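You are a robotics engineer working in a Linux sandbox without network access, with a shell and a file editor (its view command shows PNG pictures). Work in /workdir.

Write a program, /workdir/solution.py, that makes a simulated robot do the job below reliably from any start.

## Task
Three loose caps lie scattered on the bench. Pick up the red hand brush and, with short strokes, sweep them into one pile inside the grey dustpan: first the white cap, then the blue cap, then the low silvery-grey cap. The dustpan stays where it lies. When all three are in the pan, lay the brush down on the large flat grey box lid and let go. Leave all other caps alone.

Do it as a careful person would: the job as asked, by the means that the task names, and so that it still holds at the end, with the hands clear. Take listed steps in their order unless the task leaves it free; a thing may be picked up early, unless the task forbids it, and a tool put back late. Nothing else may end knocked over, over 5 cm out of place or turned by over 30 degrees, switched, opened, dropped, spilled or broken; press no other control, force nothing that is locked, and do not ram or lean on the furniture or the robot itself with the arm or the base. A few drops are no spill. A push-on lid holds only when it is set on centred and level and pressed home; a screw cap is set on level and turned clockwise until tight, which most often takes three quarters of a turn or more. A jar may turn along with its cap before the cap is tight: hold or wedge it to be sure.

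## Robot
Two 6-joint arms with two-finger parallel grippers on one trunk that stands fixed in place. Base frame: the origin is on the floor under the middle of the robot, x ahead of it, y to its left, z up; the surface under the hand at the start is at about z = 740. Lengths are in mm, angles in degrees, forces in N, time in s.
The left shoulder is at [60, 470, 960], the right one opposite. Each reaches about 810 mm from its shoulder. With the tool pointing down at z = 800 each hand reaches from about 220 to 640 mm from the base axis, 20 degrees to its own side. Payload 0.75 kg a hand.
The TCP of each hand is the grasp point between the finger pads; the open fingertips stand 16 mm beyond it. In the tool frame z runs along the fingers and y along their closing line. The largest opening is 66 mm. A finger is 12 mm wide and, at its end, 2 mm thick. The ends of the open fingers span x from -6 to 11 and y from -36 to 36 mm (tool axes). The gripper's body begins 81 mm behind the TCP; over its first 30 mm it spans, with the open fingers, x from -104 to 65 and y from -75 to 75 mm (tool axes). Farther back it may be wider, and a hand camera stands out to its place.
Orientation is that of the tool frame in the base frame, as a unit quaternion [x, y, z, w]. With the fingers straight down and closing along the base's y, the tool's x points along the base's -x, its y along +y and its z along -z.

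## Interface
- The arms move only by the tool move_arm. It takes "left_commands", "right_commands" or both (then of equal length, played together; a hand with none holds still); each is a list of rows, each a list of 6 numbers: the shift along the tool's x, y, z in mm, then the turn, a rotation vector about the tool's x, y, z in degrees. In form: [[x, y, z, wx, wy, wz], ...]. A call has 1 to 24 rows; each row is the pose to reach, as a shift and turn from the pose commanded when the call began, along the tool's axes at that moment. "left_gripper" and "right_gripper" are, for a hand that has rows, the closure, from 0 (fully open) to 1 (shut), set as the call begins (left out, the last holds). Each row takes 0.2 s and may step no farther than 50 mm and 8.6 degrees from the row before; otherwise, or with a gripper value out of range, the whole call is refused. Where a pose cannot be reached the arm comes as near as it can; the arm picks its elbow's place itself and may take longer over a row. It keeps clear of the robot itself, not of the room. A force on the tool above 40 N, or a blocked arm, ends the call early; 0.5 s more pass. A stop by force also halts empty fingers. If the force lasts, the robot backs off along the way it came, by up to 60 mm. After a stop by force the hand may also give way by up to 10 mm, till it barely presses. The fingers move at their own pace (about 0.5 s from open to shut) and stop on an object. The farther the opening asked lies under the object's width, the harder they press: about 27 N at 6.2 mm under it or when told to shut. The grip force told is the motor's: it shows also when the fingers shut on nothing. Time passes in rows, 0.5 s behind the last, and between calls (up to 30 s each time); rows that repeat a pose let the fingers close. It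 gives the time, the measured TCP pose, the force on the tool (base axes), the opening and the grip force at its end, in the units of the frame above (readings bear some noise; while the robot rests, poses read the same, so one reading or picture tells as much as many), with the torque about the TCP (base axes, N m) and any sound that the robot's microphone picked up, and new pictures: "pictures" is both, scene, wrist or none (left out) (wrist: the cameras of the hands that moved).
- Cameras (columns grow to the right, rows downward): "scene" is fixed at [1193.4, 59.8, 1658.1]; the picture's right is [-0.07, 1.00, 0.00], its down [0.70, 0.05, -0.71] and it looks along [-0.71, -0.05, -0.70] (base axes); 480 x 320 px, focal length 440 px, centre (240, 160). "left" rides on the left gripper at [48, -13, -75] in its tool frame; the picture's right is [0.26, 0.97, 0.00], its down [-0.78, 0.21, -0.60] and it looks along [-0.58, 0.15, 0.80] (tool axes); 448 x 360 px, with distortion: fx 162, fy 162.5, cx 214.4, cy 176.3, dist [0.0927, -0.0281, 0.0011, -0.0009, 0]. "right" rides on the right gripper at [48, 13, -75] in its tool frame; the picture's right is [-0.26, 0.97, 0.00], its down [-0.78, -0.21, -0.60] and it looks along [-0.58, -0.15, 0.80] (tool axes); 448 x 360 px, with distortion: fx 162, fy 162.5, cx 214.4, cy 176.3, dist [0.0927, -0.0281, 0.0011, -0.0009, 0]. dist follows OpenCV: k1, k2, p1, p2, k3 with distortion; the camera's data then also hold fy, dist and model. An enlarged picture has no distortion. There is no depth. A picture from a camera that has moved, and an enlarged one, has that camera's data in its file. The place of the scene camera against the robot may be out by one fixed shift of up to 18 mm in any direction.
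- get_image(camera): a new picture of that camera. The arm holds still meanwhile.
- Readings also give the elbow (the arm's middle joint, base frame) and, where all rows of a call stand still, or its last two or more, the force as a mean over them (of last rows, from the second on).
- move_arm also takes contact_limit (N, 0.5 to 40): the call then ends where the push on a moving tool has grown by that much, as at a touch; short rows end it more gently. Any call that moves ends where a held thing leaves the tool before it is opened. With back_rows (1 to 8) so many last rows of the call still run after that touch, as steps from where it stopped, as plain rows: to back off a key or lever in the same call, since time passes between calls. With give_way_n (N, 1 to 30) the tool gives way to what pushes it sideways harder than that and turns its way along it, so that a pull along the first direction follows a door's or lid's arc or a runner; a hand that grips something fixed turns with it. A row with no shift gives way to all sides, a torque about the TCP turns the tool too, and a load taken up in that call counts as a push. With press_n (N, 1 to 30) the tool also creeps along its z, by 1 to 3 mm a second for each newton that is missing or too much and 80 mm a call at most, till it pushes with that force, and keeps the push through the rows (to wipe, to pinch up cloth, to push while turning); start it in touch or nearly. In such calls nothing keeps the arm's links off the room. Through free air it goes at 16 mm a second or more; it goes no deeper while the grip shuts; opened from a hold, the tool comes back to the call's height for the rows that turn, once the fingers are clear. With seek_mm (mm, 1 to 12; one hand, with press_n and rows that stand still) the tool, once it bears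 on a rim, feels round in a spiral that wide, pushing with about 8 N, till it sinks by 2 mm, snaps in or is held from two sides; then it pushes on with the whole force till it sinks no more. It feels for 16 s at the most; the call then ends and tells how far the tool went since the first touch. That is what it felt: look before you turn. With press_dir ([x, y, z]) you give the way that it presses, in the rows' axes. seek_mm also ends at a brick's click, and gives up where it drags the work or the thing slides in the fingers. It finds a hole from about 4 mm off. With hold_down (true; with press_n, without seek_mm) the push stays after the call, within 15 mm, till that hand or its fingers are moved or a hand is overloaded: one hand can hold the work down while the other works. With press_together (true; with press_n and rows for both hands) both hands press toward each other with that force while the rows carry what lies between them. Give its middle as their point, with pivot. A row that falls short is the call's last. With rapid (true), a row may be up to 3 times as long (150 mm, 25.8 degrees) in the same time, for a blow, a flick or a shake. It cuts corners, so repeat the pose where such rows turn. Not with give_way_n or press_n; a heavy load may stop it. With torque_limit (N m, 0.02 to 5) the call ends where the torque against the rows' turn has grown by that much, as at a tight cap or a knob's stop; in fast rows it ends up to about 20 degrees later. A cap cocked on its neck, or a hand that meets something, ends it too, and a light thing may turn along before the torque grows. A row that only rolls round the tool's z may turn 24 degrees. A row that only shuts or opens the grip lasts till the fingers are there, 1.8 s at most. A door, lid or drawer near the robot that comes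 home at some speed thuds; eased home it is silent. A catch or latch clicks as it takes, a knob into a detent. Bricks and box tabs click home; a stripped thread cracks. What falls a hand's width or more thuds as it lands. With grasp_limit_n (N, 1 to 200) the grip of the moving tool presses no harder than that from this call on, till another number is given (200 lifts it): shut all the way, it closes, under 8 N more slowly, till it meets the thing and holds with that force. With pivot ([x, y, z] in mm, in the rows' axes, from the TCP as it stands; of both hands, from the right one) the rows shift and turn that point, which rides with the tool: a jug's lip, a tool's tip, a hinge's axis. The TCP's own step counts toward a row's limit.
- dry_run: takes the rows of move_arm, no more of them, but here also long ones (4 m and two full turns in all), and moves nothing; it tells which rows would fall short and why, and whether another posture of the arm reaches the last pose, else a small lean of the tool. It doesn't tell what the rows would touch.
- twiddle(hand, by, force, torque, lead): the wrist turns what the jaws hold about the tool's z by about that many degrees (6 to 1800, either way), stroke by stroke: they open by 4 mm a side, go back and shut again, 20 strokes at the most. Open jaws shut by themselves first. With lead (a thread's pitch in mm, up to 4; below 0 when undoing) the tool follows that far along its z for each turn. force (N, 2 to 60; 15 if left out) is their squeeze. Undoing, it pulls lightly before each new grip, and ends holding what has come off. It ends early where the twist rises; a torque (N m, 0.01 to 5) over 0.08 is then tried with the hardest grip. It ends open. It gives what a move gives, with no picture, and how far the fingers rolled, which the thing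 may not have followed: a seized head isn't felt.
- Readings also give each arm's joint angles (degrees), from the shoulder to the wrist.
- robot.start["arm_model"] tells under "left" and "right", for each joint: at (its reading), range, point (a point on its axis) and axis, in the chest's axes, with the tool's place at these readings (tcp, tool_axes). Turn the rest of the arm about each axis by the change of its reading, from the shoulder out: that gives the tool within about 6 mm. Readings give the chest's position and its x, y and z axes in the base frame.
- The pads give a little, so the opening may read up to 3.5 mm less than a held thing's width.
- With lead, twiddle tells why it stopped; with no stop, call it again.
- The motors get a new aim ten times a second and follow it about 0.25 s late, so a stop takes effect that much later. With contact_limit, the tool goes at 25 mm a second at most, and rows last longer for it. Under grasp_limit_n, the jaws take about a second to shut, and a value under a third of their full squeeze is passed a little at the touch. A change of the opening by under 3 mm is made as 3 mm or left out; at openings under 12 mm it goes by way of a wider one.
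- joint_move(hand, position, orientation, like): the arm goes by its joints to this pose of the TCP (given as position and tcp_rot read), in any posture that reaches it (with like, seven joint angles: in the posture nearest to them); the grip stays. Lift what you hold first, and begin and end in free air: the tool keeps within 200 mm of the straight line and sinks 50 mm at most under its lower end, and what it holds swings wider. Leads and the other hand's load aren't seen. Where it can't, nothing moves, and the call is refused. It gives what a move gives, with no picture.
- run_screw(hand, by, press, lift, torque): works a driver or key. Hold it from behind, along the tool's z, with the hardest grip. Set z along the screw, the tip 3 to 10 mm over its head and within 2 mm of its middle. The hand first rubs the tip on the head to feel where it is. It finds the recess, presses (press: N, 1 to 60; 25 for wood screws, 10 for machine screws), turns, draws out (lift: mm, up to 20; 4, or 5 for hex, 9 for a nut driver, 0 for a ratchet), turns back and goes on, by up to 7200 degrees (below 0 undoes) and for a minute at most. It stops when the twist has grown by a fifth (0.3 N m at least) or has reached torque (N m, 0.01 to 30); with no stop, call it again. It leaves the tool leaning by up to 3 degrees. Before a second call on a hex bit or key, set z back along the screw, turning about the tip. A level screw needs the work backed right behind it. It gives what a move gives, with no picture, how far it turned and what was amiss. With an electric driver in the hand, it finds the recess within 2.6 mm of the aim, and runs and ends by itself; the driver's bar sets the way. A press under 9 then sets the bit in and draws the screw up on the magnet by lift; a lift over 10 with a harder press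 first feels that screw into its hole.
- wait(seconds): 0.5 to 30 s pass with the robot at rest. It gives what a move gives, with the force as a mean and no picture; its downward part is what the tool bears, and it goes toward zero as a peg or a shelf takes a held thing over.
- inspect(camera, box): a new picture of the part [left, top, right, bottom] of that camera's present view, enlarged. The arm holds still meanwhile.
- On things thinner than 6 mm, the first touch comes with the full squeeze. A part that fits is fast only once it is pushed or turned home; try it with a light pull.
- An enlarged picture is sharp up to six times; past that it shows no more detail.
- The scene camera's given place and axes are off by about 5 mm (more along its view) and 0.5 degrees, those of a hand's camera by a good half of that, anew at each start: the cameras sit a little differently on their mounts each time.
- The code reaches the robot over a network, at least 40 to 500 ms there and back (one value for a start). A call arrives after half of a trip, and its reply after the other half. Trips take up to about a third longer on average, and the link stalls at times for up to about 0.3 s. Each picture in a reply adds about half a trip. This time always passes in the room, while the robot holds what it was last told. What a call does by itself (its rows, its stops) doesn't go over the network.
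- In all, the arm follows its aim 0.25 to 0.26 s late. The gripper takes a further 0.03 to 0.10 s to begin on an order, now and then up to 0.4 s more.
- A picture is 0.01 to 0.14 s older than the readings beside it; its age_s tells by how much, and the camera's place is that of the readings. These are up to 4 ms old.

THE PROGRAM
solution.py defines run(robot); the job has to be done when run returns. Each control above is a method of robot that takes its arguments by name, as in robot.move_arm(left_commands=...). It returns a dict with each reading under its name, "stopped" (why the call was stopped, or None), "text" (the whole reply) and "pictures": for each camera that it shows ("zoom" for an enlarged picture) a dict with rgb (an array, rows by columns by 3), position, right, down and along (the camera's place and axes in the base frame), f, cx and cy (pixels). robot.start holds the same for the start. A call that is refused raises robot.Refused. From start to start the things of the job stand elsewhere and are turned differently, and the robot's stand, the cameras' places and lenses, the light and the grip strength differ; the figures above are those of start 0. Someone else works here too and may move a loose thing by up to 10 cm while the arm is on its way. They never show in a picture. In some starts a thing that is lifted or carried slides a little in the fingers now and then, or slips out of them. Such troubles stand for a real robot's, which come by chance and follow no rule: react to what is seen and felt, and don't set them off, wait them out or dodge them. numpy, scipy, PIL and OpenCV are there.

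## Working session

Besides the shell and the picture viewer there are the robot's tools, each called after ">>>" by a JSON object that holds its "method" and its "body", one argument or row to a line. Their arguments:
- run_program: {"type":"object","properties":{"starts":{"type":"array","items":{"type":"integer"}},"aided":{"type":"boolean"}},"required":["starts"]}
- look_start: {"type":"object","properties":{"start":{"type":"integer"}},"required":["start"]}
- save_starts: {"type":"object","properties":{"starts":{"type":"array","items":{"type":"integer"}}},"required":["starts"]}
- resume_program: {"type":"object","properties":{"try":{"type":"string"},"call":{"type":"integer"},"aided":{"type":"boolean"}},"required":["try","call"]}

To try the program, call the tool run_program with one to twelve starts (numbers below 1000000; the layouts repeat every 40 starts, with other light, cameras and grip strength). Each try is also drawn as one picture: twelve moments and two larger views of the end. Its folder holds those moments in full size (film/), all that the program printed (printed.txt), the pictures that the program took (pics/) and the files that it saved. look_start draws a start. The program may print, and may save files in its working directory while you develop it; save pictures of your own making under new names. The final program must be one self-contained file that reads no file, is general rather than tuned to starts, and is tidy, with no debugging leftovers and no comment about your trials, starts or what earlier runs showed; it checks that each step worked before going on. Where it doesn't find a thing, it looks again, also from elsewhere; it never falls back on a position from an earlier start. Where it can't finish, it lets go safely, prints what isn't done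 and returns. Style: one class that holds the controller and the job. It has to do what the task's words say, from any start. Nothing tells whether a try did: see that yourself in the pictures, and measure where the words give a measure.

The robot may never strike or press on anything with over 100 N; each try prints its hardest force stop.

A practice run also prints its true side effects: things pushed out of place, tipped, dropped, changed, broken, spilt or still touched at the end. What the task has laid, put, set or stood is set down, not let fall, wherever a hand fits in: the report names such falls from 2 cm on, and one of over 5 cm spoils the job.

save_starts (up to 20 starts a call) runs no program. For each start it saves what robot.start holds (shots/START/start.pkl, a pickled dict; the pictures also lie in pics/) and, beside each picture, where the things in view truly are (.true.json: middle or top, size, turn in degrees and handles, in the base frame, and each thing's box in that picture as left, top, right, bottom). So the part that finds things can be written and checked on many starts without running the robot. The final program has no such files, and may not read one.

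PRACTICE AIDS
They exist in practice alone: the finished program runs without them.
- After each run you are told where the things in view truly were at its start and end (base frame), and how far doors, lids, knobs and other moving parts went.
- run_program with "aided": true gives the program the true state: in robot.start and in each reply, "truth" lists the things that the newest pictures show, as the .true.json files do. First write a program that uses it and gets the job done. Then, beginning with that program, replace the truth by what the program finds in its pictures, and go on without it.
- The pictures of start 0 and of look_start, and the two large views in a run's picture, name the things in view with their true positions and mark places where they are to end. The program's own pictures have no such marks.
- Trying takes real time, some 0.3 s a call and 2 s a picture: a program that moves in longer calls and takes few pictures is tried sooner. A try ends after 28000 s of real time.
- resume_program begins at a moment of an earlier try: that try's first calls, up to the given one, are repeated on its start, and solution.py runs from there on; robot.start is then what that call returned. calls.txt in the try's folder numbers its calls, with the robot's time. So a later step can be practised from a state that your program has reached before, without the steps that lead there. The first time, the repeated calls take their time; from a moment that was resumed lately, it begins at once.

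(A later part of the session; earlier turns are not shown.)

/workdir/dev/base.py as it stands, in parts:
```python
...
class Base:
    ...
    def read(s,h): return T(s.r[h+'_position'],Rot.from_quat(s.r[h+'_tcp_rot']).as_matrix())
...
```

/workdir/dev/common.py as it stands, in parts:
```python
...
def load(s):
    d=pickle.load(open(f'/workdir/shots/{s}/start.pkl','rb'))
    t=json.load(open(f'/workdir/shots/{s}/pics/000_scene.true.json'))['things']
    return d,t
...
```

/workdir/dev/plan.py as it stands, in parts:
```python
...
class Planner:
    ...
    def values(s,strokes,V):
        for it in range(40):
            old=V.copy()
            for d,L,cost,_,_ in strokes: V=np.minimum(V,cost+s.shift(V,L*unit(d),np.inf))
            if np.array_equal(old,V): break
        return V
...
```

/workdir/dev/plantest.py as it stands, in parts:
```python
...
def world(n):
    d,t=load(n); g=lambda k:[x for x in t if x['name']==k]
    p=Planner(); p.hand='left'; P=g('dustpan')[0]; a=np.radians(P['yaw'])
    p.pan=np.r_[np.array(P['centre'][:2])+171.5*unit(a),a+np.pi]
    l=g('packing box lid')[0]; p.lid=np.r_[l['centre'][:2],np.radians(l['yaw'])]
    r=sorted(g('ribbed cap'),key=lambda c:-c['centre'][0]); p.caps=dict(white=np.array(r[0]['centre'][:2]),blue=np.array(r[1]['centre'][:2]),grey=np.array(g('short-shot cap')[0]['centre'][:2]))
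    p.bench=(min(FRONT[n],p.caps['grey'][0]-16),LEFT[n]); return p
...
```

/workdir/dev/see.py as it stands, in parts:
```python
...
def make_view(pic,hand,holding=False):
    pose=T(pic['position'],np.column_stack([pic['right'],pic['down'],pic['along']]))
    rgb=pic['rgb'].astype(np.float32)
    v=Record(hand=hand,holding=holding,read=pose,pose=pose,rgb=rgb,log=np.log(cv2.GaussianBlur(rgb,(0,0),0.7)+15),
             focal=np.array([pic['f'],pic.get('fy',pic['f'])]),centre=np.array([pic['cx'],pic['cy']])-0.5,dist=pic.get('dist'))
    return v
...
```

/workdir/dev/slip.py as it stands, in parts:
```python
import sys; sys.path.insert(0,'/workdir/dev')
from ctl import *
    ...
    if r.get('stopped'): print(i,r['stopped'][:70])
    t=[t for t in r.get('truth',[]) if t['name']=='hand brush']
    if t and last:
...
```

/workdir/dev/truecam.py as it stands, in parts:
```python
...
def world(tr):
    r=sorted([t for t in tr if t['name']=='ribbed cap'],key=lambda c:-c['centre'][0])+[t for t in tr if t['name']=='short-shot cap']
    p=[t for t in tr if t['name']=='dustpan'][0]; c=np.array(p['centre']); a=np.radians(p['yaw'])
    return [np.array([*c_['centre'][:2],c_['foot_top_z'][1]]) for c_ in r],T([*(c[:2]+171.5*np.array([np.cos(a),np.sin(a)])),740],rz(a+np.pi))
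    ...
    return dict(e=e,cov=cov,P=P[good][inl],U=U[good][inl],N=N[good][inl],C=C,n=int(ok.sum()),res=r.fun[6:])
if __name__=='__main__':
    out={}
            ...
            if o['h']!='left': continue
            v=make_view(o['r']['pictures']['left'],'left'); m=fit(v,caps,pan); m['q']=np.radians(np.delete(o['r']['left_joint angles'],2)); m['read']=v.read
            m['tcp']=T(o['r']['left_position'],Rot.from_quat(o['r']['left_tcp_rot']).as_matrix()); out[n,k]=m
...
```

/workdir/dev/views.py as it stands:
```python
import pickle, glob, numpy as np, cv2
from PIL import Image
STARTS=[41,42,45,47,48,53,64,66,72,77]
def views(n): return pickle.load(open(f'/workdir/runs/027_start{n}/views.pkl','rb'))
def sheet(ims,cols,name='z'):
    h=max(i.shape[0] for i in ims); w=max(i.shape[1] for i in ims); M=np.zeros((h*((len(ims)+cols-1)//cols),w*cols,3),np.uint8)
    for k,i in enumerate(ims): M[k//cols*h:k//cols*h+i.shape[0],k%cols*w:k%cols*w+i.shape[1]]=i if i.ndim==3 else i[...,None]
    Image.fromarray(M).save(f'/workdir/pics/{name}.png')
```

View /workdir/pics/z.png

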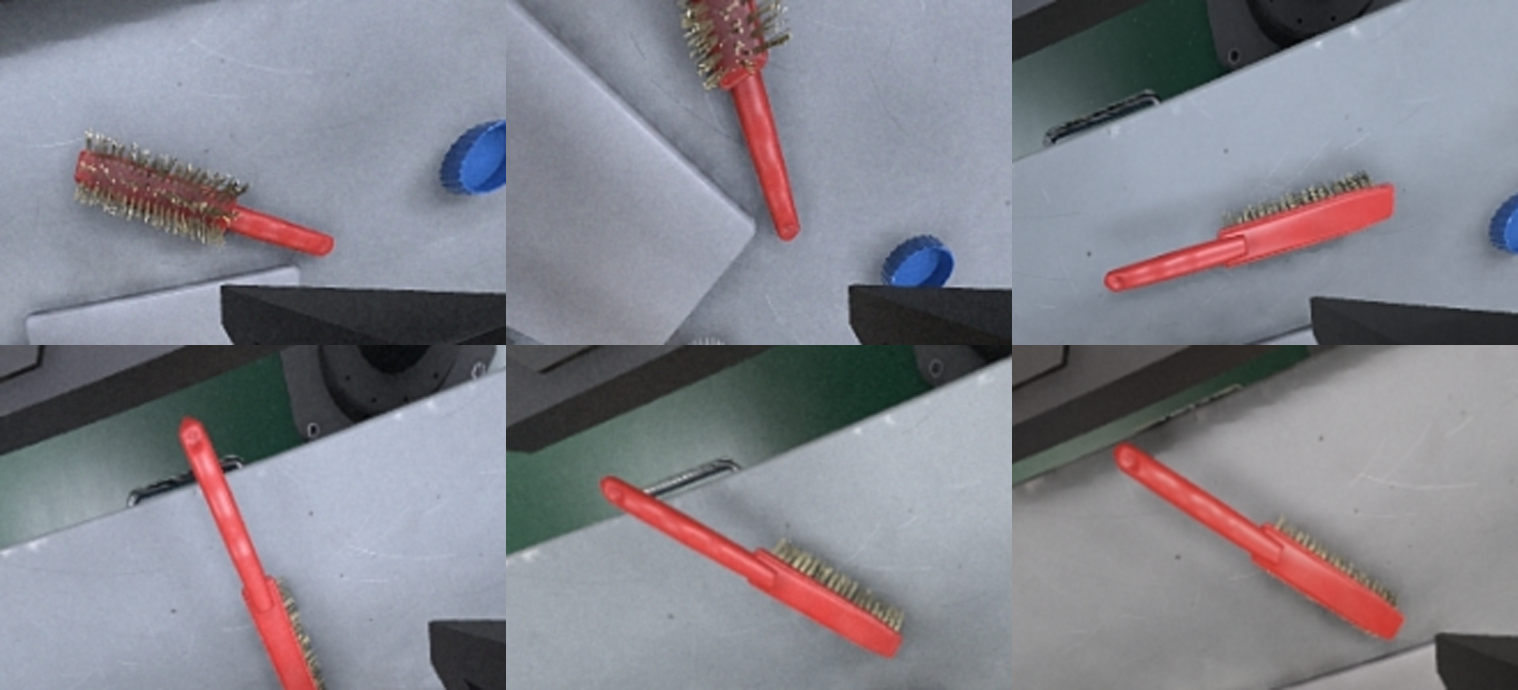

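```bash
mkdir -p /workdir/src; cd /workdir/src; cat > a_head.py <<'E'
"""Sweep three caps into a dustpan with a hand brush, then lay the brush on the box lid.

The hand cameras keep a map of the bench in a Kalman filter, which also learns by how much the
joints differ from their readings. The left hand sweeps: after every stroke it looks at the cap
and plans the rest of the way anew. The right hand fetches the brush and lays it on the lid.

Lengths are in mm, angles in radians, poses are 4 x 4 matrices in the base frame. The brush's
frame has its origin on the bristle tips under its middle and x toward its head. The pan's frame
has its origin in the middle of the lip's edge and x into the pan.
"""
from itertools import permutations, product
from types import SimpleNamespace as Record

import cv2
import numpy as np
from scipy.spatial.transform import Rotation

DEG = np.pi / 180

# The arms.
SIDE = {"left": 1.0, "right": -1.0}
UPPER_ARM, UPPER_BEND, FOREARM, HAND = np.hypot(59.55, 300), np.arctan2(59.55, 300), 300.0, 199.7
REACH, LEAST_RADIUS = 596.0, 215.0  # of the wrist, from the shoulder
JOINT_LOW = np.array([-170, -100, 8, -100, 12, -162]) * DEG
JOINT_HIGH = np.array([170, 66, 170, 100, 122, 162]) * DEG
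FRICTION = np.array([0.17, 0.58, 0.5, 0.2, 0.22, 0.24]) * DEG  # dead band of each joint
FRICTION_BY_LOAD = np.array([0, 0.075, 0, 0.05, 0.1, 0]) * DEG  # its growth for each N m
SAG = np.array([0, 0.165, 0.09, 0.6, 0.4, 0]) * DEG  # give that the readings show, for each N m
FLEX = np.array([0, -0.03, 0.05, 0.1, 0.7, 0]) * DEG  # give that they don't show
PLATFORM_X, PLATFORM_TOP = 175.0, 833.0  # front and top of the robot's own platform

# The things.
BENCH, BENCH_DEPTH = 740.0, 715.0
CAPS = {"white": 26.0, "blue": 26.0, "grey": 17.0}  # heights, in the order of sweeping
CAP_RADIUS = 29.0
PAN_DEPTH, PAN_HALF, PAN_LIP, PAN_LENGTH = 219.0, 122.5, 46.0, 343.0
LID_HALF, LID_HEIGHT = np.array([159.0, 119.0]), 18.0
HANDLE_HEIGHT, HANDLE_RADIUS, TUFT_TIP = 63.0, 11.0, 136.0
RESTS = {0: 0.0, 90: 18.0, -90: 18.0, 180: 74.0}  # the brush's roll in degrees: its origin's height

# The filter's state: six numbers for each entry.
SLOT = {name: slice(6 * i, 6 * i + 6) for i, name in enumerate(
    ["left", "right", "left camera", "right camera", "wobble", "bench", "pan", "lid", "brush", *CAPS])}
JOINT_SPREAD = np.array([1.0, 0.45, 0.45, 2.3, 1.4, 2.0]) * DEG
MOUNT_SPREAD = np.array([3, 3, 3, 0.25 * DEG, 0.25 * DEG, 0.25 * DEG])
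WOBBLE_SPREAD = np.array([0.15, 0.08, 0.08, 0.25, 0.2, 0.1]) * DEG


def rot_x(a):
    c, s = np.cos(a), np.sin(a)
    return np.array([[1, 0, 0], [0, c, -s], [0, s, c]])


def rot_y(a):
    c, s = np.cos(a), np.sin(a)
    return np.array([[c, 0, s], [0, 1, 0], [-s, 0, c]])


def rot_z(a):
    c, s = np.cos(a), np.sin(a)
    return np.array([[c, -s, 0], [s, c, 0], [0, 0, 1]])


def frame(position, axes=np.eye(3)):
    pose = np.eye(4)
    pose[:3, :3], pose[:3, 3] = axes, position
    return pose


def place(state):
    """The pose for x, y, z, yaw, pitch, roll."""
    return frame(state[:3], rot_z(state[3]) @ rot_y(state[4]) @ rot_x(state[5]))


def tool(position, heading, tilt, roll=0.0):
    """A tool pose with the fingers pointing down, and forward along the heading by tilt."""
    return frame(position, rot_z(heading) @ rot_x(roll) @ rot_y(np.pi - tilt))


def shifted(pose, by):
    return frame(pose[:3, 3] + by, pose[:3, :3])


def raised(pose, by):
    return shifted(pose, [0, 0, by])


def apply(pose, points):
    return np.asarray(points, float) @ pose[:3, :3].T + pose[:3, 3]


def local(pose, points):
    return (np.asarray(points, float) - pose[:3, 3]) @ pose[:3, :3]


def way(angle):
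    return np.array([np.cos(angle), np.sin(angle), 0.0])


def wrap(angle):
    return (angle + np.pi) % (2 * np.pi) - np.pi


def norm(vectors):
    return np.linalg.norm(vectors, axis=-1)


def turn_between(a, b):
    return Rotation.from_matrix(a[:3, :3].T @ b[:3, :3]).as_rotvec()


def grid(low, high, step, z):
    x, y = np.meshgrid(np.arange(low[0], high[0], step), np.arange(low[1], high[1], step), indexing="ij")
    return np.stack([x, y, np.full_like(x, z)], -1).astype(float)


def shoulder(hand):
    return np.array([60, 470 * SIDE[hand], 960])


def wrist(hand, pose):
    """The place of the wrist as seen from the shoulder."""
    return pose[:3, 3] - HAND * pose[:3, 2] - shoulder(hand)


def links(hand, q):
    """The axes of turret, forearm, wrist and tool, and the places of elbow and wrist."""
    mirror = -SIDE[hand]
    turret = rot_z(mirror * q[0])
    fore = turret @ rot_y(q[1] + q[2])
    rolled = fore @ rot_z(mirror * q[3])
    elbow = turret @ rot_y(q[1] + UPPER_BEND)[:, 2] * UPPER_ARM
    return turret, fore, rolled, rolled @ rot_y(q[4]) @ rot_z(mirror * q[5]), elbow, elbow + FOREARM * fore[:, 2]


def forward(hand, q):
    *_, axes, _, centre = links(hand, q)
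    return frame(shoulder(hand) + centre + HAND * axes[:, 2], axes)


def inverse(hand, pose):
    """The joint angles for a pose; beyond reach, those of the stretched arm."""
    mirror, w = -SIDE[hand], wrist(hand, pose)
    azimuth = np.arctan2(w[1], w[0])
    cosine = np.clip((w @ w - UPPER_ARM ** 2 - FOREARM ** 2) / (2 * UPPER_ARM * FOREARM), -1, 1)
    bend = np.arccos(cosine)
    lean = np.arctan2(norm(w[:2]), w[2]) - np.arctan2(FOREARM * np.sin(bend), UPPER_ARM + FOREARM * cosine)
    rest = (rot_z(azimuth) @ rot_y(lean + bend)).T @ pose[:3, :3]
    return np.array([mirror * azimuth, lean - UPPER_BEND, bend + UPPER_BEND,
                     mirror * np.arctan2(rest[1, 2], rest[0, 2]), np.arccos(np.clip(rest[2, 2], -1, 1)),
                     mirror * np.arctan2(rest[2, 1], -rest[2, 0])])


def gravity(hand, q):
    """The torque of the arm's weight about each joint, in N m."""
    turret, fore, rolled, axes, elbow, centre = links(hand, q)
    masses = np.array([0.8, 0.8, 0.9])
    places = np.array([0.6 * elbow, elbow + 150 * fore[:, 2], centre + axes @ [-15, 0, 85]])
    joints = [(turret[:, 2], 0, 0), (turret[:, 1], 0, 0), (turret[:, 1], elbow, 1),
              (-SIDE[hand] * fore[:, 2], elbow, 2), (rolled[:, 1], centre, 2), (-SIDE[hand] * axes[:, 2], centre, 2)]
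    levers = [(axis, masses[first:] @ (places[first:] - pivot)) for axis, pivot, first in joints]
    return 9.81e-3 * np.array([axis[1] * lever[0] - axis[0] * lever[1] for axis, lever in levers])


def platform_gap(point):
    """How far a point 55 mm behind the fingers is from where the robot's platform stops the hand."""
    return point[0] - PLATFORM_X - np.sqrt(np.maximum(0, 68 ** 2 - np.maximum(0, point[2] - PLATFORM_TOP) ** 2))


def reachable(hand, pose):
    w, q = wrist(hand, pose), inverse(hand, pose)
    return bool(norm(w) <= REACH and norm(w[:2]) >= LEAST_RADIUS and (q > JOINT_LOW).all() and (q < JOINT_HIGH).all()
                and platform_gap(pose[:3, 3] - 55 * pose[:3, 2]) > 0)


def within_reach(hand, pose):
    """The pose, drawn toward the shoulder as far as the arm needs."""
    w = wrist(hand, pose)
    radius = min(norm(w[:2]), np.sqrt(max((REACH + 3) ** 2 - w[2] ** 2, 1)))
    return shifted(pose, [*(w[:2] * (radius / norm(w[:2]) - 1)), 0])


def straight(start, end, mm=25.0, degrees=5.0):
    """Poses along the straight line, without its start, in steps of at most mm and degrees."""
    shift, turn = end[:3, 3] - start[:3, 3], turn_between(start, end)
    count = int(np.ceil(max(1, norm(shift) / mm, norm(turn) / DEG / degrees)))
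    return [frame(start[:3, 3] + t * shift, start[:3, :3] @ Rotation.from_rotvec(t * turn).as_matrix())
            for t in np.arange(1, count + 1) / count]


def swing(hand, start, end):
    """Poses along an arc round the shoulder, on which the hand never turns through its stop."""
    def split(pose):
        w = wrist(hand, pose)
        azimuth, heading = np.arctan2(w[1], w[0]), np.arctan2(-pose[0, 1], pose[1, 1])
        return np.array([norm(w[:2]), azimuth, w[2], wrap(heading - azimuth)]), rot_z(-heading) @ pose[:3, :3]

    def at(t):
        radius, azimuth, z, heading = a + t * (b - a)
        axes = rot_z(azimuth + heading) @ lean_a @ Rotation.from_rotvec(t * turn).as_matrix()
        return frame(shoulder(hand) + radius * way(azimuth) + [0, 0, z] + HAND * axes[:, 2], axes)

    (a, lean_a), (b, lean_b) = split(start), split(end)
    turn = turn_between(lean_a, lean_b)
    coarse = [at(t) for t in np.linspace(0, 1, 7)]
    pace = max(max(norm(q[:3, 3] - p[:3, 3]) / 42, norm(turn_between(p, q)) / DEG / 7.3)
               for p, q in zip(coarse, coarse[1:]))
    count = max(1, int(np.ceil(6 * pace)))
    return [at(t) for t in np.arange(1, count + 1) / count]


def free_mask(hand, holding, shape, middle):
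    """The part of a hand camera's picture that its own fingers and the brush don't hide."""
    if holding:
        corners = [(-240, -5), (5, -5), (-42, 95), (-42, 122), (-240, 130)]
    else:
        corners = [(-240, -5), (240, -5), (240, 212), (55, 143), (40, 160), (55, 260), (-85, 260), (-45, 140),
                   (-45, 113), (-240, 113)]
    polygon = np.array([(middle + SIDE[hand] * column, row) for column, row in corners], np.int32)
    mask = cv2.fillPoly(np.zeros(shape, np.uint8), [polygon], 1)
    mask[:2], mask[:, :2], mask[:, -2:] = 0, 0, 0
    return mask


def project(lens, camera, points):
    """The pixels of points; far outside the picture for those behind or beside the camera."""
    seen = local(camera, points)
    x, y = np.moveaxis(seen[..., :2] / np.maximum(seen[..., 2:], 1e-3), -1, 0)
    k1, k2, p1, p2, k3 = lens.dist
    r2 = np.minimum(x * x + y * y, 3.2)
    gain = 1 + r2 * (k1 + r2 * (k2 + r2 * k3))
    x, y = np.clip(x, -3, 3), np.clip(y, -3, 3)
    bent = [x * gain + 2 * p1 * x * y + p2 * (r2 + 2 * x * x), y * gain + p1 * (r2 + 2 * y * y) + 2 * p2 * x * y]
    return np.stack(bent, -1) * lens.focal + lens.centre


def sample(image, pixels):
    """The picture's values at an array of pixels, rows by columns by 2."""
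    return cv2.remap(image, pixels.astype(np.float32), None, cv2.INTER_LINEAR, borderMode=cv2.BORDER_REPLICATE)


def grazed(vertices, direction, eye):
    """The two vertices on the outline of a convex prism, each with its outward direction."""
    side = np.cross(direction, vertices.mean(0) - eye)
    side /= norm(side)
    bearing = ((vertices - eye) @ side) / ((vertices - eye) @ np.cross(side, direction))
    return (vertices[bearing.argmax()], side), (vertices[bearing.argmin()], -side)


def brush_edges(eye):
    angles = np.arange(0, 360, 20) * DEG
    round_ = HANDLE_RADIUS * np.column_stack([0 * angles, np.cos(angles), np.sin(angles)]) + [0, 0, HANDLE_HEIGHT]
    block = np.array(list(product([0], [-17.5, 17.5], [52, 64])))
    axis, edges = np.array([1.0, 0, 0]), []
    for section, first, last, count in ((round_, -125, -40, 10), (block, -15, 100, 12)):
        edges += [(p + first * axis, p + last * axis, out, count) for p, out in grazed(section, axis, eye)]
    butt = np.array([(-142, 0, HANDLE_HEIGHT), *(round_ - 132 * axis)])
    for end, sign in ((butt, -1), (block * [1, 0.7, 1] + 141 * axis, 1)):
        across = np.cross(axis, end.mean(0) - eye)
        across /= norm(across)
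        p, out = max(grazed(end, across, eye), key=lambda found: sign * found[1][0])
        p = p - across * ((p - end.mean(0)) @ across)
        edges.append((p - 3 * across, p + 3 * across, out, 4))
    return edges


def pan_edges(eye):
    edges = [((0, -116, 0.5), (0, 116, 0.5), (1, 0, 0), 24), ((PAN_LIP, -108, 5), (PAN_LIP, 108, 5), (-1, 0, 0), 22)]
    if eye[0] < 170:
        edges.append(((216, -100, 3), (216, 100, 3), (1, 0, 0), 10))
    if eye[0] > 270:
        edges.append(((219, -112, 0), (219, 112, 0), (-1, 0, 0), 10))
    for side in (1, -1):
        edges.append(((4, 121 * side, 2), (30, 121 * side, 4), (0, -side, 0), 6))
        if eye[1] * side < 60:
            edges.append(((70, 120 * side, 3), (190, 120 * side, 3), (0, side, 0), 6))
        if eye[1] * side > 180:
            edges.append(((70, 122 * side, 0), (210, 122 * side, 0), (0, -side, 0), 6))
    return edges


def lid_edges(_eye):
    edges = []
    for axis, side in product((0, 1), (1, -1)):
        out, along = side * np.eye(3)[axis], np.eye(3)[1 - axis] * (LID_HALF[1 - axis] - 20)
        middle = out * (LID_HALF[axis] - 1) + [0, 0, LID_HEIGHT - 1]
        edges.append((middle - along, middle + along, out, 14))
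    return edges


def bench_edges(_eye):
    return [((15, 0, 0), (650, 0, 0), (0, 1, 0), 36), ((0, -15, 0), (0, -1000, 0), (-1, 0, 0), 44)]


# For an eye at a place in the thing's frame: its edges as start, end, way to the darker (for the
# brush: less red) side and number of samples. The bench's origin is its near left corner.
EDGES = {"brush": brush_edges, "pan": pan_edges, "lid": lid_edges, "bench": bench_edges}


def edge_samples(name, eye):
    """Points on a thing's edges, with the edge's direction and the way to its darker side at each."""
    edges = EDGES[name](eye)
    counts = [edge[3] for edge in edges]
    along = np.array([np.subtract(end, start) for start, end, _, _ in edges], float)
    return (np.concatenate([np.linspace(start, end, count) for start, end, _, count in edges]),
            np.repeat(along / norm(along)[:, None], counts, 0), np.repeat([edge[2] for edge in edges], counts, 0))


def ring_response(image, free, step):
    """How well the edges of a plan view agree with a cap's circle round each place, up to 1."""
    image = cv2.GaussianBlur(image, (0, 0), 0.6)
    gx, gy = np.gradient(image, axis=0), np.gradient(image, axis=1)
    xx, yy, xy = (gx * gx).mean(-1), (gy * gy).mean(-1), (gx * gy).mean(-1)
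    weight = free / (xx + yy + 0.012 ** 2)
    offsets = grid((-36, -36), (37, 37), step, 0)
    ring = np.exp(-0.5 * ((norm(offsets) - CAP_RADIUS + 0.5) / 2) ** 2)
    ring, twice = ring / ring.sum(), 2 * np.arctan2(offsets[..., 1], offsets[..., 0])
    return sum(cv2.filter2D((part * weight).astype(np.float32), -1, ring * wave, borderType=cv2.BORDER_CONSTANT)
               for part, wave in ((xx - yy, np.cos(twice)), (2 * xy, np.sin(twice))))


def peaks(score, least, apart, most):
    """The indices of the best local maxima above least."""
    found = np.argwhere((score >= cv2.dilate(score, np.ones((2 * apart + 1,) * 2))) & (score > least))
    return sorted(map(tuple, found), key=lambda index: -score[index])[:most]
E
cat > c_see.py <<'E'

    # ---------------------------------------------------------------- the map

    def known(self, name):
        return name in self.found

    def pose_of(self, name):
        return place(self.state[SLOT[name]])

    def spot_of(self, name):
        return self.state[SLOT[name]][:3].copy()

    def reset(self, name, value, spread):
        """Set an entry of the state anew, independent of all that was learnt."""
        slot = SLOT[name]
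        self.state[slot] = value
        self.cov[slot, :], self.cov[:, slot] = 0, 0
        self.cov[slot, slot] = np.diag(np.square(spread))

    def loosen(self, name, spread):
        self.cov[SLOT[name], SLOT[name]] += np.diag(np.square(spread))

    def guess(self, name, value):
        """Put a thing on the map at a rough place."""
        height, tilt = (3, 1.5 * DEG) if name == "brush" else (0.5, 0)
        if name == "brush" and value[5]:
            height, tilt = 10, 4 * DEG
        self.reset(name, value, [60, 60, height, 0 if name in CAPS else 0.3, tilt, 0])

    def view_of(self, hand):
        """The newest picture of a hand's camera, prepared for measuring."""
        picture = self.reply["pictures"][hand]
        colour = np.log(cv2.GaussianBlur(picture["rgb"].astype(np.float32), (0, 0), 0.7) + 15)
        red = np.clip((colour[..., 0] - colour[..., 1:].max(-1) - 0.1) / 0.6, 0, 1)
        joints = inverse(hand, self.reading(hand))
        camera = frame(picture["position"], np.column_stack([picture[k] for k in ("right", "down", "along")]))
        lens = Record(focal=np.array([picture["f"], picture.get("fy", picture["f"])]),
                      centre=np.array([picture["cx"], picture["cy"]]) - 0.5, dist=picture.get("dist", np.zeros(5)),
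                      mount=np.linalg.inv(forward(hand, joints)) @ camera,
                      free={held: free_mask(hand, held, red.shape, picture["cx"]) for held in (False, True)})
        self.lens[hand] = lens
        return Record(hand=hand, lens=lens, joints=joints + FLEX * gravity(hand, joints), colour=colour, red=red,
                      grey=colour.mean(-1), free=lens.free[self.holder == hand])

    @staticmethod
    def camera(view, state):
        """Where the camera truly was, by this state."""
        joints = view.joints + state[SLOT[view.hand]] + state[SLOT["wobble"]]
        return forward(view.hand, joints) @ view.lens.mount @ place(state[SLOT[view.hand + " camera"]])

    def plan_view(self, view, image, points):
        """A picture's values at a grid of points, and where they are in free view."""
        pixels = project(view.lens, self.camera(view, self.state), points)
        return sample(image, pixels), sample(view.free, pixels)

    def solve(self, view, name, points, pixels, normals, sigma, start):
        """Fit the state so that a thing's points lie on these pixels, along the normals.

        Returns the state, its covariance, the misses in pixels and how surprising the fit is.
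        """
        def misses(state):
            seen = project(view.lens, self.camera(view, state), apply(place(state[SLOT[name]]), points))
            return ((seen - pixels) * normals).sum(-1)

        active = [i for key in (view.hand, view.hand + " camera", "wobble", name)
                  for i in range(SLOT[key].start, SLOT[key].stop) if self.cov[i, i] > 0]
        state, slope = start, np.zeros((len(points), len(start)))
        for step in range(6):
            miss = misses(state)
            if step % 3 == 0:
                for i in active:
                    slope[:, i] = (misses(state + 1e-4 * (np.arange(len(state)) == i)) - miss) / 1e-4
            noise = sigma ** 2 * (1 + (miss / (3.0 if step < 2 else 1.0)) ** 2 * (name not in CAPS))
            spread = slope @ self.cov @ slope.T
            total = spread + np.diag(noise)
            pull = np.linalg.solve(total, slope @ (state - self.state) - miss)
            state = self.state + self.cov @ slope.T @ pull
        shared = slope @ self.cov
        return state, self.cov - shared.T @ np.linalg.solve(total, shared), misses(state), pull @ spread @ pull

    def accept(self, name, state, cov):
        self.state, self.cov = state, (cov + cov.T) / 2
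        self.reset("wobble", 0, WOBBLE_SPREAD)
        self.found.add(name)

    # ---------------------------------------------------------------- things with straight edges

    def match(self, view, name, value, span, turns, most):
        """The best places of a thing's outline within span of value, as states with their scores."""
        step, pose = 4.0, place(value)
        eye = self.camera(view, self.state)[:3, 3]
        near = len(turns) < 30
        outlines = []
        for turn in turns:
            pose = place(value + [0, 0, 0, turn, 0, 0])
            points, _, dark = edge_samples(name, local(pose, eye if near else value[:3] + [0, 0, 600]))
            if name == "pan" and not near:
                points, dark = points[points[:, 0] <= PAN_LIP], dark[points[:, 0] <= PAN_LIP]
            outlines.append((apply(pose, points), dark @ pose[:3, :3].T))
        level = outlines[0][0][:, 2].mean()
        if near:
            outlines = [(eye + (p - eye) * (level - eye[2]) / (p[:, 2:] - eye[2]), d) for p, d in outlines]
        every = np.concatenate([p[:, :2] for p, _ in outlines])
        low, count = every.min(0) - span, (2 * np.asarray(span) / step).astype(int) + 1
        image, free = self.plan_view(view, view.red if name == "brush" else view.grey,
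                                     grid(low, every.max(0) + span + 3 * step, step, level))
        gx, gy = np.gradient(cv2.GaussianBlur(image, (0, 0), 1.0))
        scale = free / (np.hypot(gx, gy) + (0.008 if name == "lid" else 0.025))
        gx, gy, toll = gx * scale, gy * scale, np.float32(0.3) * free
        scores = np.zeros((len(turns), *count), np.float32)
        for score, (points, dark) in zip(scores, outlines):
            fields = {}
            for (i, j), (dx, dy) in zip(np.rint((points[:, :2] - span - low) / step).astype(int), dark[:, :2].tolist()):
                if (dx, dy) not in fields:
                    fields[dx, dy] = -(gx * dx + gy * dy) / max(np.hypot(dx, dy), 0.1) - toll
                score += fields[dx, dy][i:i + count[0], j:j + count[1]]
        shifts = (np.moveaxis(np.indices(count), 0, -1) * step - span)
        if near:
            scores -= 1.5 * np.log1p((norm(shifts) / 10) ** 2 + (np.array(turns)[:, None, None] / (4 * DEG)) ** 2)
        best = scores.max(0)
        return [(value + [*shifts[i, j], 0, turns[scores[:, i, j].argmax()], 0, 0], best[i, j])
                for i, j in peaks(best, -np.inf, 5, most)]

    def snap(self, view, name, state, span):
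        """For each visible edge point of a thing, the nearby edge in the picture."""
        camera, pose = self.camera(view, state), place(state[SLOT[name]])
        points, along, dark = edge_samples(name, local(pose, camera[:3, 3]))
        pixels, ahead, aside = (project(view.lens, camera, apply(pose, points + by)) for by in (0, along, dark))
        normals = (ahead - pixels)[:, ::-1] * [1, -1] / np.maximum(norm(ahead - pixels), 1e-9)[:, None]
        normals *= np.sign(((aside - pixels) * normals).sum(-1))[:, None]
        offsets = np.arange(-span - 1, span + 1.1, 0.25)
        profile = sample(view.red if name == "brush" else view.grey,
                         pixels[:, None] + offsets[:, None] * normals[:, None])
        drop, offsets = profile[:, :-8] - profile[:, 8:], offsets[4:-4]
        best = (drop * np.exp(-0.5 * (offsets / span) ** 2)).argmax(1)
        visible = (sample(view.free, pixels[None])[0] > 0) & (norm(apply(pose, points) - camera[:3, 3]) < 800)
        least = {"brush": 0.2, "lid": 0.025}.get(name, 0.07)
        good = visible & (drop[np.arange(len(best)), best] > least) & (abs(offsets[best]) < span)
        return points[good], (pixels + offsets[best, None] * normals)[good], normals[good], visible.sum()

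    def fit(self, view, name, value):
        """Pull a thing's outline from value onto the picture's edges; the map stays as it is."""
        state = self.state.copy()
        state[SLOT[name]] = value
        for span in (5, 3, 2):
            points, pixels, normals, visible = self.snap(view, name, state, span)
            if len(points) < 10:
                return Record(score=-np.inf, sure=False, visible=visible)
            state, cov, miss, surprise = self.solve(view, name, points, pixels, normals, 1.5, state)
        hits = int((abs(miss) < 1).sum())
        return Record(state=state, cov=cov, surprise=surprise, visible=visible, score=hits - 0.7 * (visible - hits),
                      sure=hits >= max(14, 0.55 * visible))

    def try_anew(self, view, name, value):
        """Like fit, but as if the thing had never been seen."""
        kept = self.state.copy(), self.cov.copy()
        self.guess(name, value)
        result = self.fit(view, name, value)
        self.state, self.cov = kept
        return result

    def track(self, view, name):
        """Update a known thing from a view: True if seen, False if missing, None if out of view."""
        value = self.state[SLOT[name]].copy()
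        expected = self.snap(view, name, self.state, 2)[3]
        if expected < 14:
            return None
        span, turns = (40, 2) if name == "bench" else (110, 7)
        (value, _), = self.match(view, name, value, (span, span), np.arange(-turns, turns + 1) * 3 * DEG, 1)
        result = self.fit(view, name, value)
        if name != "bench" and (not result.sure or result.surprise > 25):
            result = self.try_anew(view, name, value)
            result.sure &= result.score > 18
        if not result.sure or result.surprise > 25:
            return False if expected > 25 else None
        self.accept(name, result.state, result.cov)
        return True

    def search(self, views, name, middle, span, turns, rests=((0, BENCH),)):
        """Look for a thing anywhere in a region of these views and put it on the map."""
        rough = [(score, view, value) for view in views for roll, z in rests
                 for value, score in self.match(view, name, np.array([*middle, z, 0, 0, roll]), span, turns, 2)]
        results = []
        for _, view, value in sorted(rough, key=lambda found: -found[0])[:4 * len(rests)]:
            starts = [value]
            if name == "pan":
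                starts.append(value + [*(PAN_LIP * way(value[3])), np.pi, 0, 0])
            for start in starts:
                (start, _), = self.match(view, name, start, (24, 24), np.arange(-2, 3) * 2 * DEG, 1)
                results.append((self.try_anew(view, name, start), view))
        best, first = max(results, key=lambda found: found[0].score)
        if not best.sure or best.score < 15:
            return False
        self.accept(name, best.state, best.cov)
        for view in views:
            if view is not first:
                self.track(view, name)
        return True

    # ---------------------------------------------------------------- caps

    def rings(self, view, low, high):
        """What looks like a cap in a region: its rim's middle, and how blue and how white it is."""
        def response(z):
            return ring_response(*self.plan_view(view, view.colour, grid(low, high, 2.0, z)), 2.0)

        foot = response(BENCH + 2)
        scores = {height: 0.6 * response(BENCH + height + 1) + 0.4 * foot for height in set(CAPS.values())}
        circle = np.array([way(a) for a in np.arange(0, 360, 15) * DEG])
        eye, found = self.camera(view, self.state)[:3, 3], []
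        for i, j in peaks(np.maximum(*scores.values()), 0.42, 18, 6):
            around = np.s_[max(i - 4, 0):i + 5, max(j - 4, 0):j + 5]
            rims, fits = {}, {}
            for height, score in scores.items():
                fits[height] = score[around].max()
                weight = np.maximum(score[around] - 0.8 * fits[height], 1e-9)
                cells = grid(low, high, 2.0, BENCH + height + 1)[around]
                rims[height] = (cells * weight[..., None]).sum((0, 1)) / weight.sum()
            rim = rims[max(fits, key=fits.get)]
            colour, free = self.plan_view(view, view.colour, rim + np.array([10, 20, 29, 55])[:, None, None] * circle)
            if free[2].mean() < 0.75 or norm(rim - eye) > 700:
                continue
            inside = np.median(colour[:2], (0, 1)) - np.median(colour[3], 0)
            found.append(Record(rims=rims, fits=fits, spot=rim, score=max(fits.values()), view=view,
                                blue=inside[2] - inside[0], light=inside.mean()))
        return found
E
cat > ../dev/t_see.py <<'E'
import sys; sys.path.insert(0,'/workdir/dev')
src=open('/workdir/src/a_head.py').read()+'''
class S:
    def __init__(self):
        self.state=np.zeros(6*len(SLOT)); self.cov=np.zeros((len(self.state),)*2); self.found=set(); self.lens={}; self.holder=None
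        for h in SIDE: self.reset(h,0,JOINT_SPREAD); self.reset(h+' camera',0,MOUNT_SPREAD)
        self.reset('wobble',0,WOBBLE_SPREAD)
    def reading(self,h): return frame(self.reply[h+'_position'],Rotation.from_quat(self.reply[h+'_tcp_rot']).as_matrix())
'''+open('/workdir/src/c_see.py').read()
exec(src)
from views import *
import time
np.set_printoptions(precision=1,suppress=True,linewidth=200)
def truth(tr):
    g=lambda k:[t for t in tr if t['name']==k]; o={}
    r=sorted(g('ribbed cap'),key=lambda c:-c['centre'][0])+g('short-shot cap')
    for n,c in zip(CAPS,r): o[n]=np.array([*c['centre'][:2],0])
    p=g('dustpan')[0]; a=p['yaw']*DEG; o['pan']=np.array([*(p['centre'][:2]+171.5*way(a)[:2]),a+np.pi])
    for n,k in(('lid','packing box lid'),('brush','hand brush')): p=g(k)[0]; o[n]=np.array([*p['centre'][:2],p['yaw']*DEG])
    return o
def err(s,n,tr):
    v=s.state[SLOT[n]]; a=wrap(v[3]-tr[n][2]); 
    if n=='lid': a=wrap(2*a)/2
    return np.array([*(v[:2]-tr[n][:2]),a/DEG]) if s.known(n) else 'none'
if __name__=='__main__':
  R=[]
  for n in STARTS:
    D=views(n); tr=truth(D['start']['truth']); s=S(); V={}
    for k,o in enumerate(D['out']): s.reply=o['r']; V[k]=s.view_of(o['h'])
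    t=time.time(); L=[V[k] for k in(0,5,6,7)]; Rr=[V[k] for k in (1,2)]
    s.search(L,'pan',(520,300),(300,300),np.arange(0,360,4)*DEG); t1=time.time()
    s.search(L,'bench',(210,500),(70,200),np.arange(-2,3)*2*DEG); t2=time.time()
    for v in Rr: s.track(v,'bench')
    s.search(Rr,'brush',(340,-280),(220,320),np.arange(0,360,4)*DEG,[(r*DEG,BENCH+z) for r,z in RESTS.items()]); t3=time.time()
    s.search(Rr+L,'lid',(560,-300),(200,280),np.arange(0,180,3)*DEG); t4=time.time()
    print(n,'pan',err(s,'pan',tr),'bench',s.state[SLOT['bench']][[0,1,3]]/[1,1,DEG],'brush',err(s,'brush',tr),s.state[SLOT['brush']][[2,4,5]]/[1,DEG,DEG],'lid',err(s,'lid',tr),np.diff([t,t1,t2,t3,t4]))
    o=''
    for k,v in V.items():
        o+=''.join({True:c.upper(),False:c,None:'-'}[s.track(v,m)] if s.known(m) else '?' for m,c in(('pan','p'),('bench','e'),('lid','l'),('brush','b')))+' '
    print('   ',o); print('   pan',err(s,'pan',tr),'brush',err(s,'brush',tr),'lid',err(s,'lid',tr),s.state[:12]/DEG)
    for k,v in V.items():
        for r in s.rings(v,(160,-250),(800,600)):
            d={c:norm(r.spot[:2]-tr[c][:2]) for c in CAPS}; c=min(d,key=d.get)
            R.append((n,k,list(CAPS).index(c) if d[c]<40 else 3,r.score,r.blue,r.light,r.fits[26]-r.fits[17],*(r.rims[CAPS[c]][:2]-tr[c][:2]*(d[c]<40))))
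  pickle.dump(np.array(R),open('/tmp/rings.pkl','wb'))
E
cd ../dev; OMP_NUM_THREADS=1 python3 t_see.py
```

```text
41 pan [-0.4  1.6 -0.4] bench [227.1 501.   -0.2] brush [-8.4  1.3  0.6] [739.5   0.2   0. ] lid [-8.5  2.9  0.6] [0.7 0.2 1.2 0.5]
    PE-- -ELB --L- -EL- --LB PE-- P--- PE-- PE-- P--- --L- PE-- PE-B -EL- --LB PE-- --L- PE-- PE-- P--- --L- 
   pan [-4.9  3.2 -0.1] brush [-8.3  4.6  0.3] lid [-6.4  4.1  0.2] [ 0.2  0.1 -0.1 -1.   2.  -2.9 -1.  -0.1 -0.   4.   0.8  0.9]
42 pan [ 5.   1.3 -0.6] bench [195.2 451.9  -0.1] brush [ 0.4 -5.6 -0.1] [741.  -0.   0.] lid [ 4.8 -3.3 -0.1] [0.7 0.2 1.1 0.5]
    PEL- PELB --L- P-L- --LB PE-- PEL- PE-- PE-- P-L- PEL- PE-- PE-- -ELB P-L- PE-- PEL- PE-- PE-- PEL- PE-- 
   pan [ 1.7  3.5 -0.1] brush [-2.7 -0.3 -0.1] lid [ 1.4  0.4 -0.1] [-1.7 -0.1 -0.2  3.7  0.2  0.6 -0.4 -0.2 -0.1  1.8  0.  -1.2]
45 pan [  0.1 -16.1  -2.2] bench [201.1 497.6  -1.3] brush [-1.5 12.5  0.9] [739.5  -0.1   0. ] lid [-0.1 11.7 -0.2] [0.7 0.1 1.1 0.4]
    PE-- --LB P-L- PEL- --L- PE-- P--- PE-- PE-- PE-- PE-- pE-- P--- PE-- PELB P--B PE-B -E-- PE-- PE-- PE-- 
   pan [ 0.9 -9.1 -1.1] brush [-2.4  1.  -0.4] lid [-2.6 -3.5 -0.9] [-1.2  0.1 -0.1  5.2 -0.5  2.8 -0.9 -0.2 -0.   1.3  1.5  0.8]
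47 pan [11.2 -4.6 -0.4] bench [237.6 498.8  -0.4] brush [ 1.1 -5.9 -0.1] [738.4   0.1   0. ] lid [ 1.1 -7.1 -0.8] [0.7 0.2 1.1 0.5]
    PEL- -ELB --L- PEL- --LB PE-- PEL- PE-B PE-- PE-B PE-- PE-- P-LB P-L- PE-- PELB PEL- PELB P-LB -EL- P-L- 
   pan [10.9 -7.5 -0.6] brush [-0.3 -5.8 -0.9] lid [-0.6 -7.1 -1. ] [ 0.2  0.3 -0.6  1.7 -2.3 -0.9 -1.  -0.2 -0.1  0.5  0.7  2.1]
48 pan [ 1.2  4.6 -0.8] bench [201.5 560.1  -0.7] brush [0.4 1.1 0.2] [740.6  -0.1   0. ] lid [0.7 1.  0.6] [0.6 0.1 1.1 0.5]
    PE-- P-LB --L- -EL- --LB -E-- P-L- PE-- PE-- P--- PE-- PE-- PE-- P-L- P-LB PE-- P-L- PEL- P-L- P-L- PE-- 
   pan [ 4.7 -1.3 -0.5] brush [5.3 1.2 0. ] lid [ 5.6 -1.2  0.4] [ 0.2  0.1  0.1 -0.2 -2.2  0.5 -0.9 -0.3 -0.2  2.7 -1.6  2.3]
53 pan [ 2.1 -1.3 -0.1] bench [195.5 497.4   0.1] brush [ 0.7 -4.3 -0.2] [740.3   0.1   0. ] lid [ 3.  -4.8  0.8] [0.7 0.2 1.1 0.5]
    PE-- --LB --L- PEL- --LB PE-- PEL- PE-- PE-- PE-- PE-- PEL- PE-- PEL- --L- --L- PE-- P-L- PEL- P-LB ---B 
   pan [ 3.  -0.7 -0.2] brush [-2.1 -1.6 -0.6] lid [ 0.8 -0.5  0.6] [ 0.2  0.1 -0.1 -0.2 -0.4 -3.7 -0.5 -0.1 -0.   1.3  0.2  2.2]
64 pan [ 7.3  2.6 -0.5] bench [232.4 352.4  -0. ] brush [ 0.2 -5.4  1.2] [740.6   0.4   0. ] lid [ 1.2 -6.5 -0.4] [0.7 0.2 1.2 0.4]
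    PE-- -ELB --L- PEL- --LB PE-- PE-- PE-- -E-- PE-- P--- PE-- PE-- PE-- PE-- PE-- PE-- PE-- PE-- PE-- --LB 
   pan [ 8.  -1.2 -0.6] brush [-0.3 -5.7  0.5] lid [ 1.  -6.5 -0.6] [ 0.5  0.2 -0.4 -1.  -1.1 -0.3  0.1 -0.2 -0.1 -1.7 -0.7  1.6]
66 pan [-9.8 12.   0.5] bench [179.7 557.9   0.8] brush [-19.7  -4.6   1.6] [828.9  -0.2 180. ] lid [-2.1  3.5  0.9] [0.7 0.2 1.2 0.5]
    PE-- --LB --L- --LB --L- P--- P-L- -E-- PE-- PE-- PE-- PE-- --L- --L- PE-- --LB P-L- -ELB P-L- --LB --LB 
   pan [-12.9  14.4   0.6] brush [-15.9 -31.4   1.7] lid [-6.3  9.6  1.1] [-1.4 -0.1  0.2  0.7  3.6 -1.8  0.2 -0.   0.   0.9  0.   1.7]
72 pan [ 0.6 -0.   0.1] bench [197.  549.4  -0. ] brush [-1.   0.9 -1.4] [810.    0.7 180. ] lid [-1.6  0.3 -0.6] [0.7 0.2 1.2 0.5]
    PEL- --LB --L- P-LB --L- PE-- P-L- PE-B PE-- P-LB P--B PE-- P-L- P-LB PELB PE-- P-LB PE-- PE-- PE-B --LB 
   pan [ 2.  -0.6 -0.2] brush [-2.8 -0.6 -0.9] lid [-2.6 -0.4 -0.4] [-0.2  0.2 -0.5  1.6  0.5  0.2 -0.5 -0.2 -0.   1.4  0.4 -4. ]
77 pan [-0.8  7.3  0.5] bench [190.6 404.1   0.7] brush [ 4.5 -4.3  0. ] [741.4   0.6   0. ] lid [ 4.2 -4.9 -0.2] [0.7 0.2 1.2 0.5]
    PE-- --LB --L- P-L- --LB PE-- PE-- PE-- PE-- P--- P--- PE-- PE-- PE-- -E-- P--- P--- PE-- PE-- PE-- PE-- 
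   pan [0.9 5.5 0.3] brush [ 6.7 -2.8  0.4] lid [ 6.6 -0.3  0.4] [ 0.3  0.1  0.3 -2.2  0.7 -0.6  0.8 -0.2 -0.1 -2.3 -1.6  2.5]
```

```bash
cd /workdir/dev; cat > t_bias.py <<'E'
from t_see import *
import collections
np.set_printoptions(precision=2,suppress=True,linewidth=200)
acc=collections.defaultdict(list); ref={}
for n in STARTS:
    D=views(n); tr=truth(D['start']['truth']); s=S(); V={}
    for k,o in enumerate(D['out']): s.reply=o['r']; V[k]=s.view_of(o['h'])
    for m in('pan','lid','brush'): s.reset(m,[*tr[m][:2],BENCH,tr[m][2],0,0],[.5,.5,0,.3*DEG,0,0]); s.found.add(m)
    def commit(v,m,sp):
        val=s.state[SLOT[m]].copy()
        if s.snap(v,m,s.state,2)[3]<20: return
        (val,_),=s.match(v,m,val,(sp,sp),np.arange(-3,4)*2*DEG,1); r=s.fit(v,m,val)
        if r.sure and r.surprise<40: s.accept(m,r.state,r.cov)
    for it in range(2):
        if it:
            for h in SIDE: s.reset(h,s.state[SLOT[h]].copy(),JOINT_SPREAD); s.reset(h+' camera',0,MOUNT_SPREAD)
        for v in V.values():
            for m in('pan','lid')+(('brush',) if n!=72 else ()): commit(v,m,12 if it else 50)
    s.search([V[k] for k in(0,5,6,7)],'bench',(210,500),(70,200),np.arange(-2,3)*2*DEG) if 0 else None
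    ref[n]=s.state.copy(); print(n,s.state[:12]/DEG,s.state[12:18]/[1,1,1,DEG,DEG,DEG])
    for v in V.values():
        cam=s.camera(v,s.state)
        for m in('pan','lid')+(('brush',) if n!=72 else ()):
            P,U,N,vis=s.snap(v,m,s.state,3)
            if len(P)<15: continue
            W=apply(s.pose_of(m),P); eye=local(s.pose_of(m),cam[:3,3]); A,t,d=edge_samples(m,eye); E=EDGES[m](eye); eid=np.repeat(np.arange(len(E)),[e[3] for e in E])
            for p,w,u,nn in zip(P,W,U,N):
                i=norm(A-p).argmin(); px=project(v.lens,cam,w); k=(project(v.lens,cam,apply(s.pose_of(m),p+d[i]))-px)@nn
                if k<0.2: continue
                key=(m,int(eid[i])) if m=='brush' else (m,'near' if (eye-p)@d[i]>0 else 'far') if m=='lid' else (m,int(E[eid[i]][0][0]),abs(int(E[eid[i]][0][1])))
                acc[key].append(((u-px)@nn/k,(u-px)@nn))
for k in sorted(acc): a=np.array(acc[k]); print(k,len(a),'mm',np.percentile(a[:,0],[25,50,75]),'px',np.percentile(a[:,1],[25,50,75]))
pickle.dump(ref,open('/tmp/ref.pkl','wb'))
R=pickle.load(open('/tmp/rings.pkl','rb'))
for c in range(4):
    a=R[R[:,2]==c]; print(c,len(a)); print(np.percentile(a[:,3:7],[0,5,50,95,100],axis=0).T)
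print(R[R[:,2]==3][np.argsort(-R[R[:,2]==3][:,3])[:10]])
E
OMP_NUM_THREADS=1 python3 t_bias.py
```

```text
41 [ 0.28  0.36 -0.63 -0.96  1.86 -2.84 -1.7   0.3  -0.2   3.65  0.46  0.55] [-1.58 -0.01 -5.67 -0.07 -0.12  0.11]
42 [-1.54 -0.28 -0.32  3.75  0.38  0.89 -0.12 -0.28  0.02  1.39 -0.14 -1.14] [ 1.48 -1.87 -2.38 -0.08 -0.09  0.24]
45 [-2.11 -0.15  0.05  5.46 -0.17  2.7  -0.46 -0.09 -0.06  1.16  1.22  0.66] [ 1.25 -1.55 -3.77 -0.11 -0.14 -0.18]
47 [-0.21 -0.34 -0.02  1.86 -1.76 -0.49 -0.44 -0.03 -0.28  0.54  0.44  1.83] [-1.02 -2.13 -2.76  0.02  0.02 -0.08]
48 [ 0.46  0.06  0.34 -0.2  -2.1   0.55 -0.63 -0.58 -0.12  2.93 -1.28  2.67] [-3.15  2.27 -4.28 -0.16 -0.25 -0.08]
53 [ 0.28 -0.01  0.11 -0.14 -0.46 -3.61 -0.54 -0.21  0.13  1.37  0.04  2.2 ] [ 1.36  1.93 -1.62 -0.03 -0.02 -0.01]
64 [ 0.57 -0.05 -0.03 -0.92 -0.79  0.05  0.75 -0.28  0.02 -1.72 -0.95  2.07] [-1.61 -0.63 -2.7   0.05  0.05 -0.06]
66 [-0.32  0.92 -0.53  0.73  2.47 -1.72 -0.99  0.01 -0.09  0.95 -0.22  1.82] [ 0.17  4.85  0.38  0.09  0.11 -0.17]
72 [-0.29 -0.23 -0.18  1.64  0.34  0.37 -0.65 -0.16 -0.    1.28  0.16 -4.47] [1.48 0.21 3.03 0.   0.02 0.02]
77 [ 0.74  0.34  0.1  -2.17  0.81 -0.65  0.94 -0.57  0.03 -1.92 -1.26  3.02] [-2.51  0.51  2.47  0.01 -0.02 -0.07]
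('brush', 0) 269 mm [-0.88  0.27  1.38] px [-0.25  0.25  0.75]
('brush', 1) 266 mm [-0.97  0.    1.03] px [-0.5  0.   0.5]
('brush', 2) 338 mm [-1.14  0.    1.71] px [-0.5   0.    0.75]
('brush', 3) 350 mm [-1.94 -0.58  0.38] px [-0.75 -0.25  0.25]
('brush', 4) 76 mm [-0.76  0.89  1.68] px [-0.25  0.5   1.  ]
('brush', 5) 98 mm [-2.85 -1.04  0.  ] px [-1.  -0.5  0. ]
('lid', 'far') 1271 mm [-1.15  0.    0.82] px [-0.5   0.    0.25]
('lid', 'near') 795 mm [-0.83  0.    0.92] px [-0.25  0.    0.5 ]
('pan', 0, 116) 2463 mm [-0.66  0.37  1.31] px [-0.25  0.25  0.5 ]
('pan', 4, 121) 1072 mm [-1.44  0.    1.65] px [-0.75  0.    0.75]
('pan', 46, 108) 2475 mm [-0.51  0.45  1.38] px [-0.25  0.25  0.75]
('pan', 70, 120) 635 mm [0.   0.98 2.16] px [0.   0.5  0.75]
('pan', 70, 122) 225 mm [-2.4  -1.18  0.  ] px [-1.25 -0.5   0.  ]
('pan', 216, 100) 529 mm [-2.14 -0.77  0.64] px [-0.75 -0.25  0.25]
('pan', 219, 112) 51 mm [-4.02 -0.52  2.26] px [-1.75 -0.25  0.75]
0 84
[[ 0.42  0.45  0.69  0.77  0.79]
 [-0.09 -0.08 -0.06 -0.04 -0.03]
 [ 0.18  0.19  0.29  0.42  0.47]
 [-0.17 -0.1   0.03  0.15  0.26]]
1 64
[[ 0.53  0.65  0.8   0.87  0.93]
 [ 0.7   0.82  0.95  1.03  1.05]
 [-0.91 -0.84 -0.65 -0.37 -0.35]
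 [-0.11 -0.02  0.05  0.16  0.22]]
2 43
[[ 0.53  0.59  0.71  0.77  0.81]
 [-0.12 -0.1  -0.06 -0.05  0.  ]
 [-0.3  -0.23 -0.11  0.28  0.39]
 [-0.38 -0.3  -0.07 -0.    0.  ]]
3 30
[[ 0.42  0.43  0.45  0.54  0.57]
 [-0.52 -0.46 -0.25 -0.06 -0.04]
 [-0.67 -0.44 -0.17  0.86  0.91]
 [-0.21 -0.16 -0.06  0.04  0.08]]
[[ 77.     7.     3.     0.57  -0.17   0.61  -0.03 217.01 416.61]
 [ 42.     8.     3.     0.55  -0.12   0.79  -0.04 371.77 476.29]
 [ 64.     8.     3.     0.53  -0.2    0.88  -0.01 389.56 399.76]
 [ 64.     7.     3.     0.49  -0.23   0.77  -0.02 223.13 391.33]
 [ 64.     8.     3.     0.49  -0.19   0.85  -0.02 382.89 472.08]
 [ 64.     9.     3.     0.47  -0.52   0.91  -0.11 551.31 385.45]
 [ 64.    13.     3.     0.47  -0.21   0.8   -0.02 449.99 371.62]
 [ 77.     8.     3.     0.46  -0.19   0.82  -0.01 375.1  479.27]
 [ 66.     6.     3.     0.46  -0.27  -0.32  -0.07 728.89 171.14]
 [ 66.     7.     3.     0.46  -0.25  -0.32  -0.09 728.98 177.75]]
```

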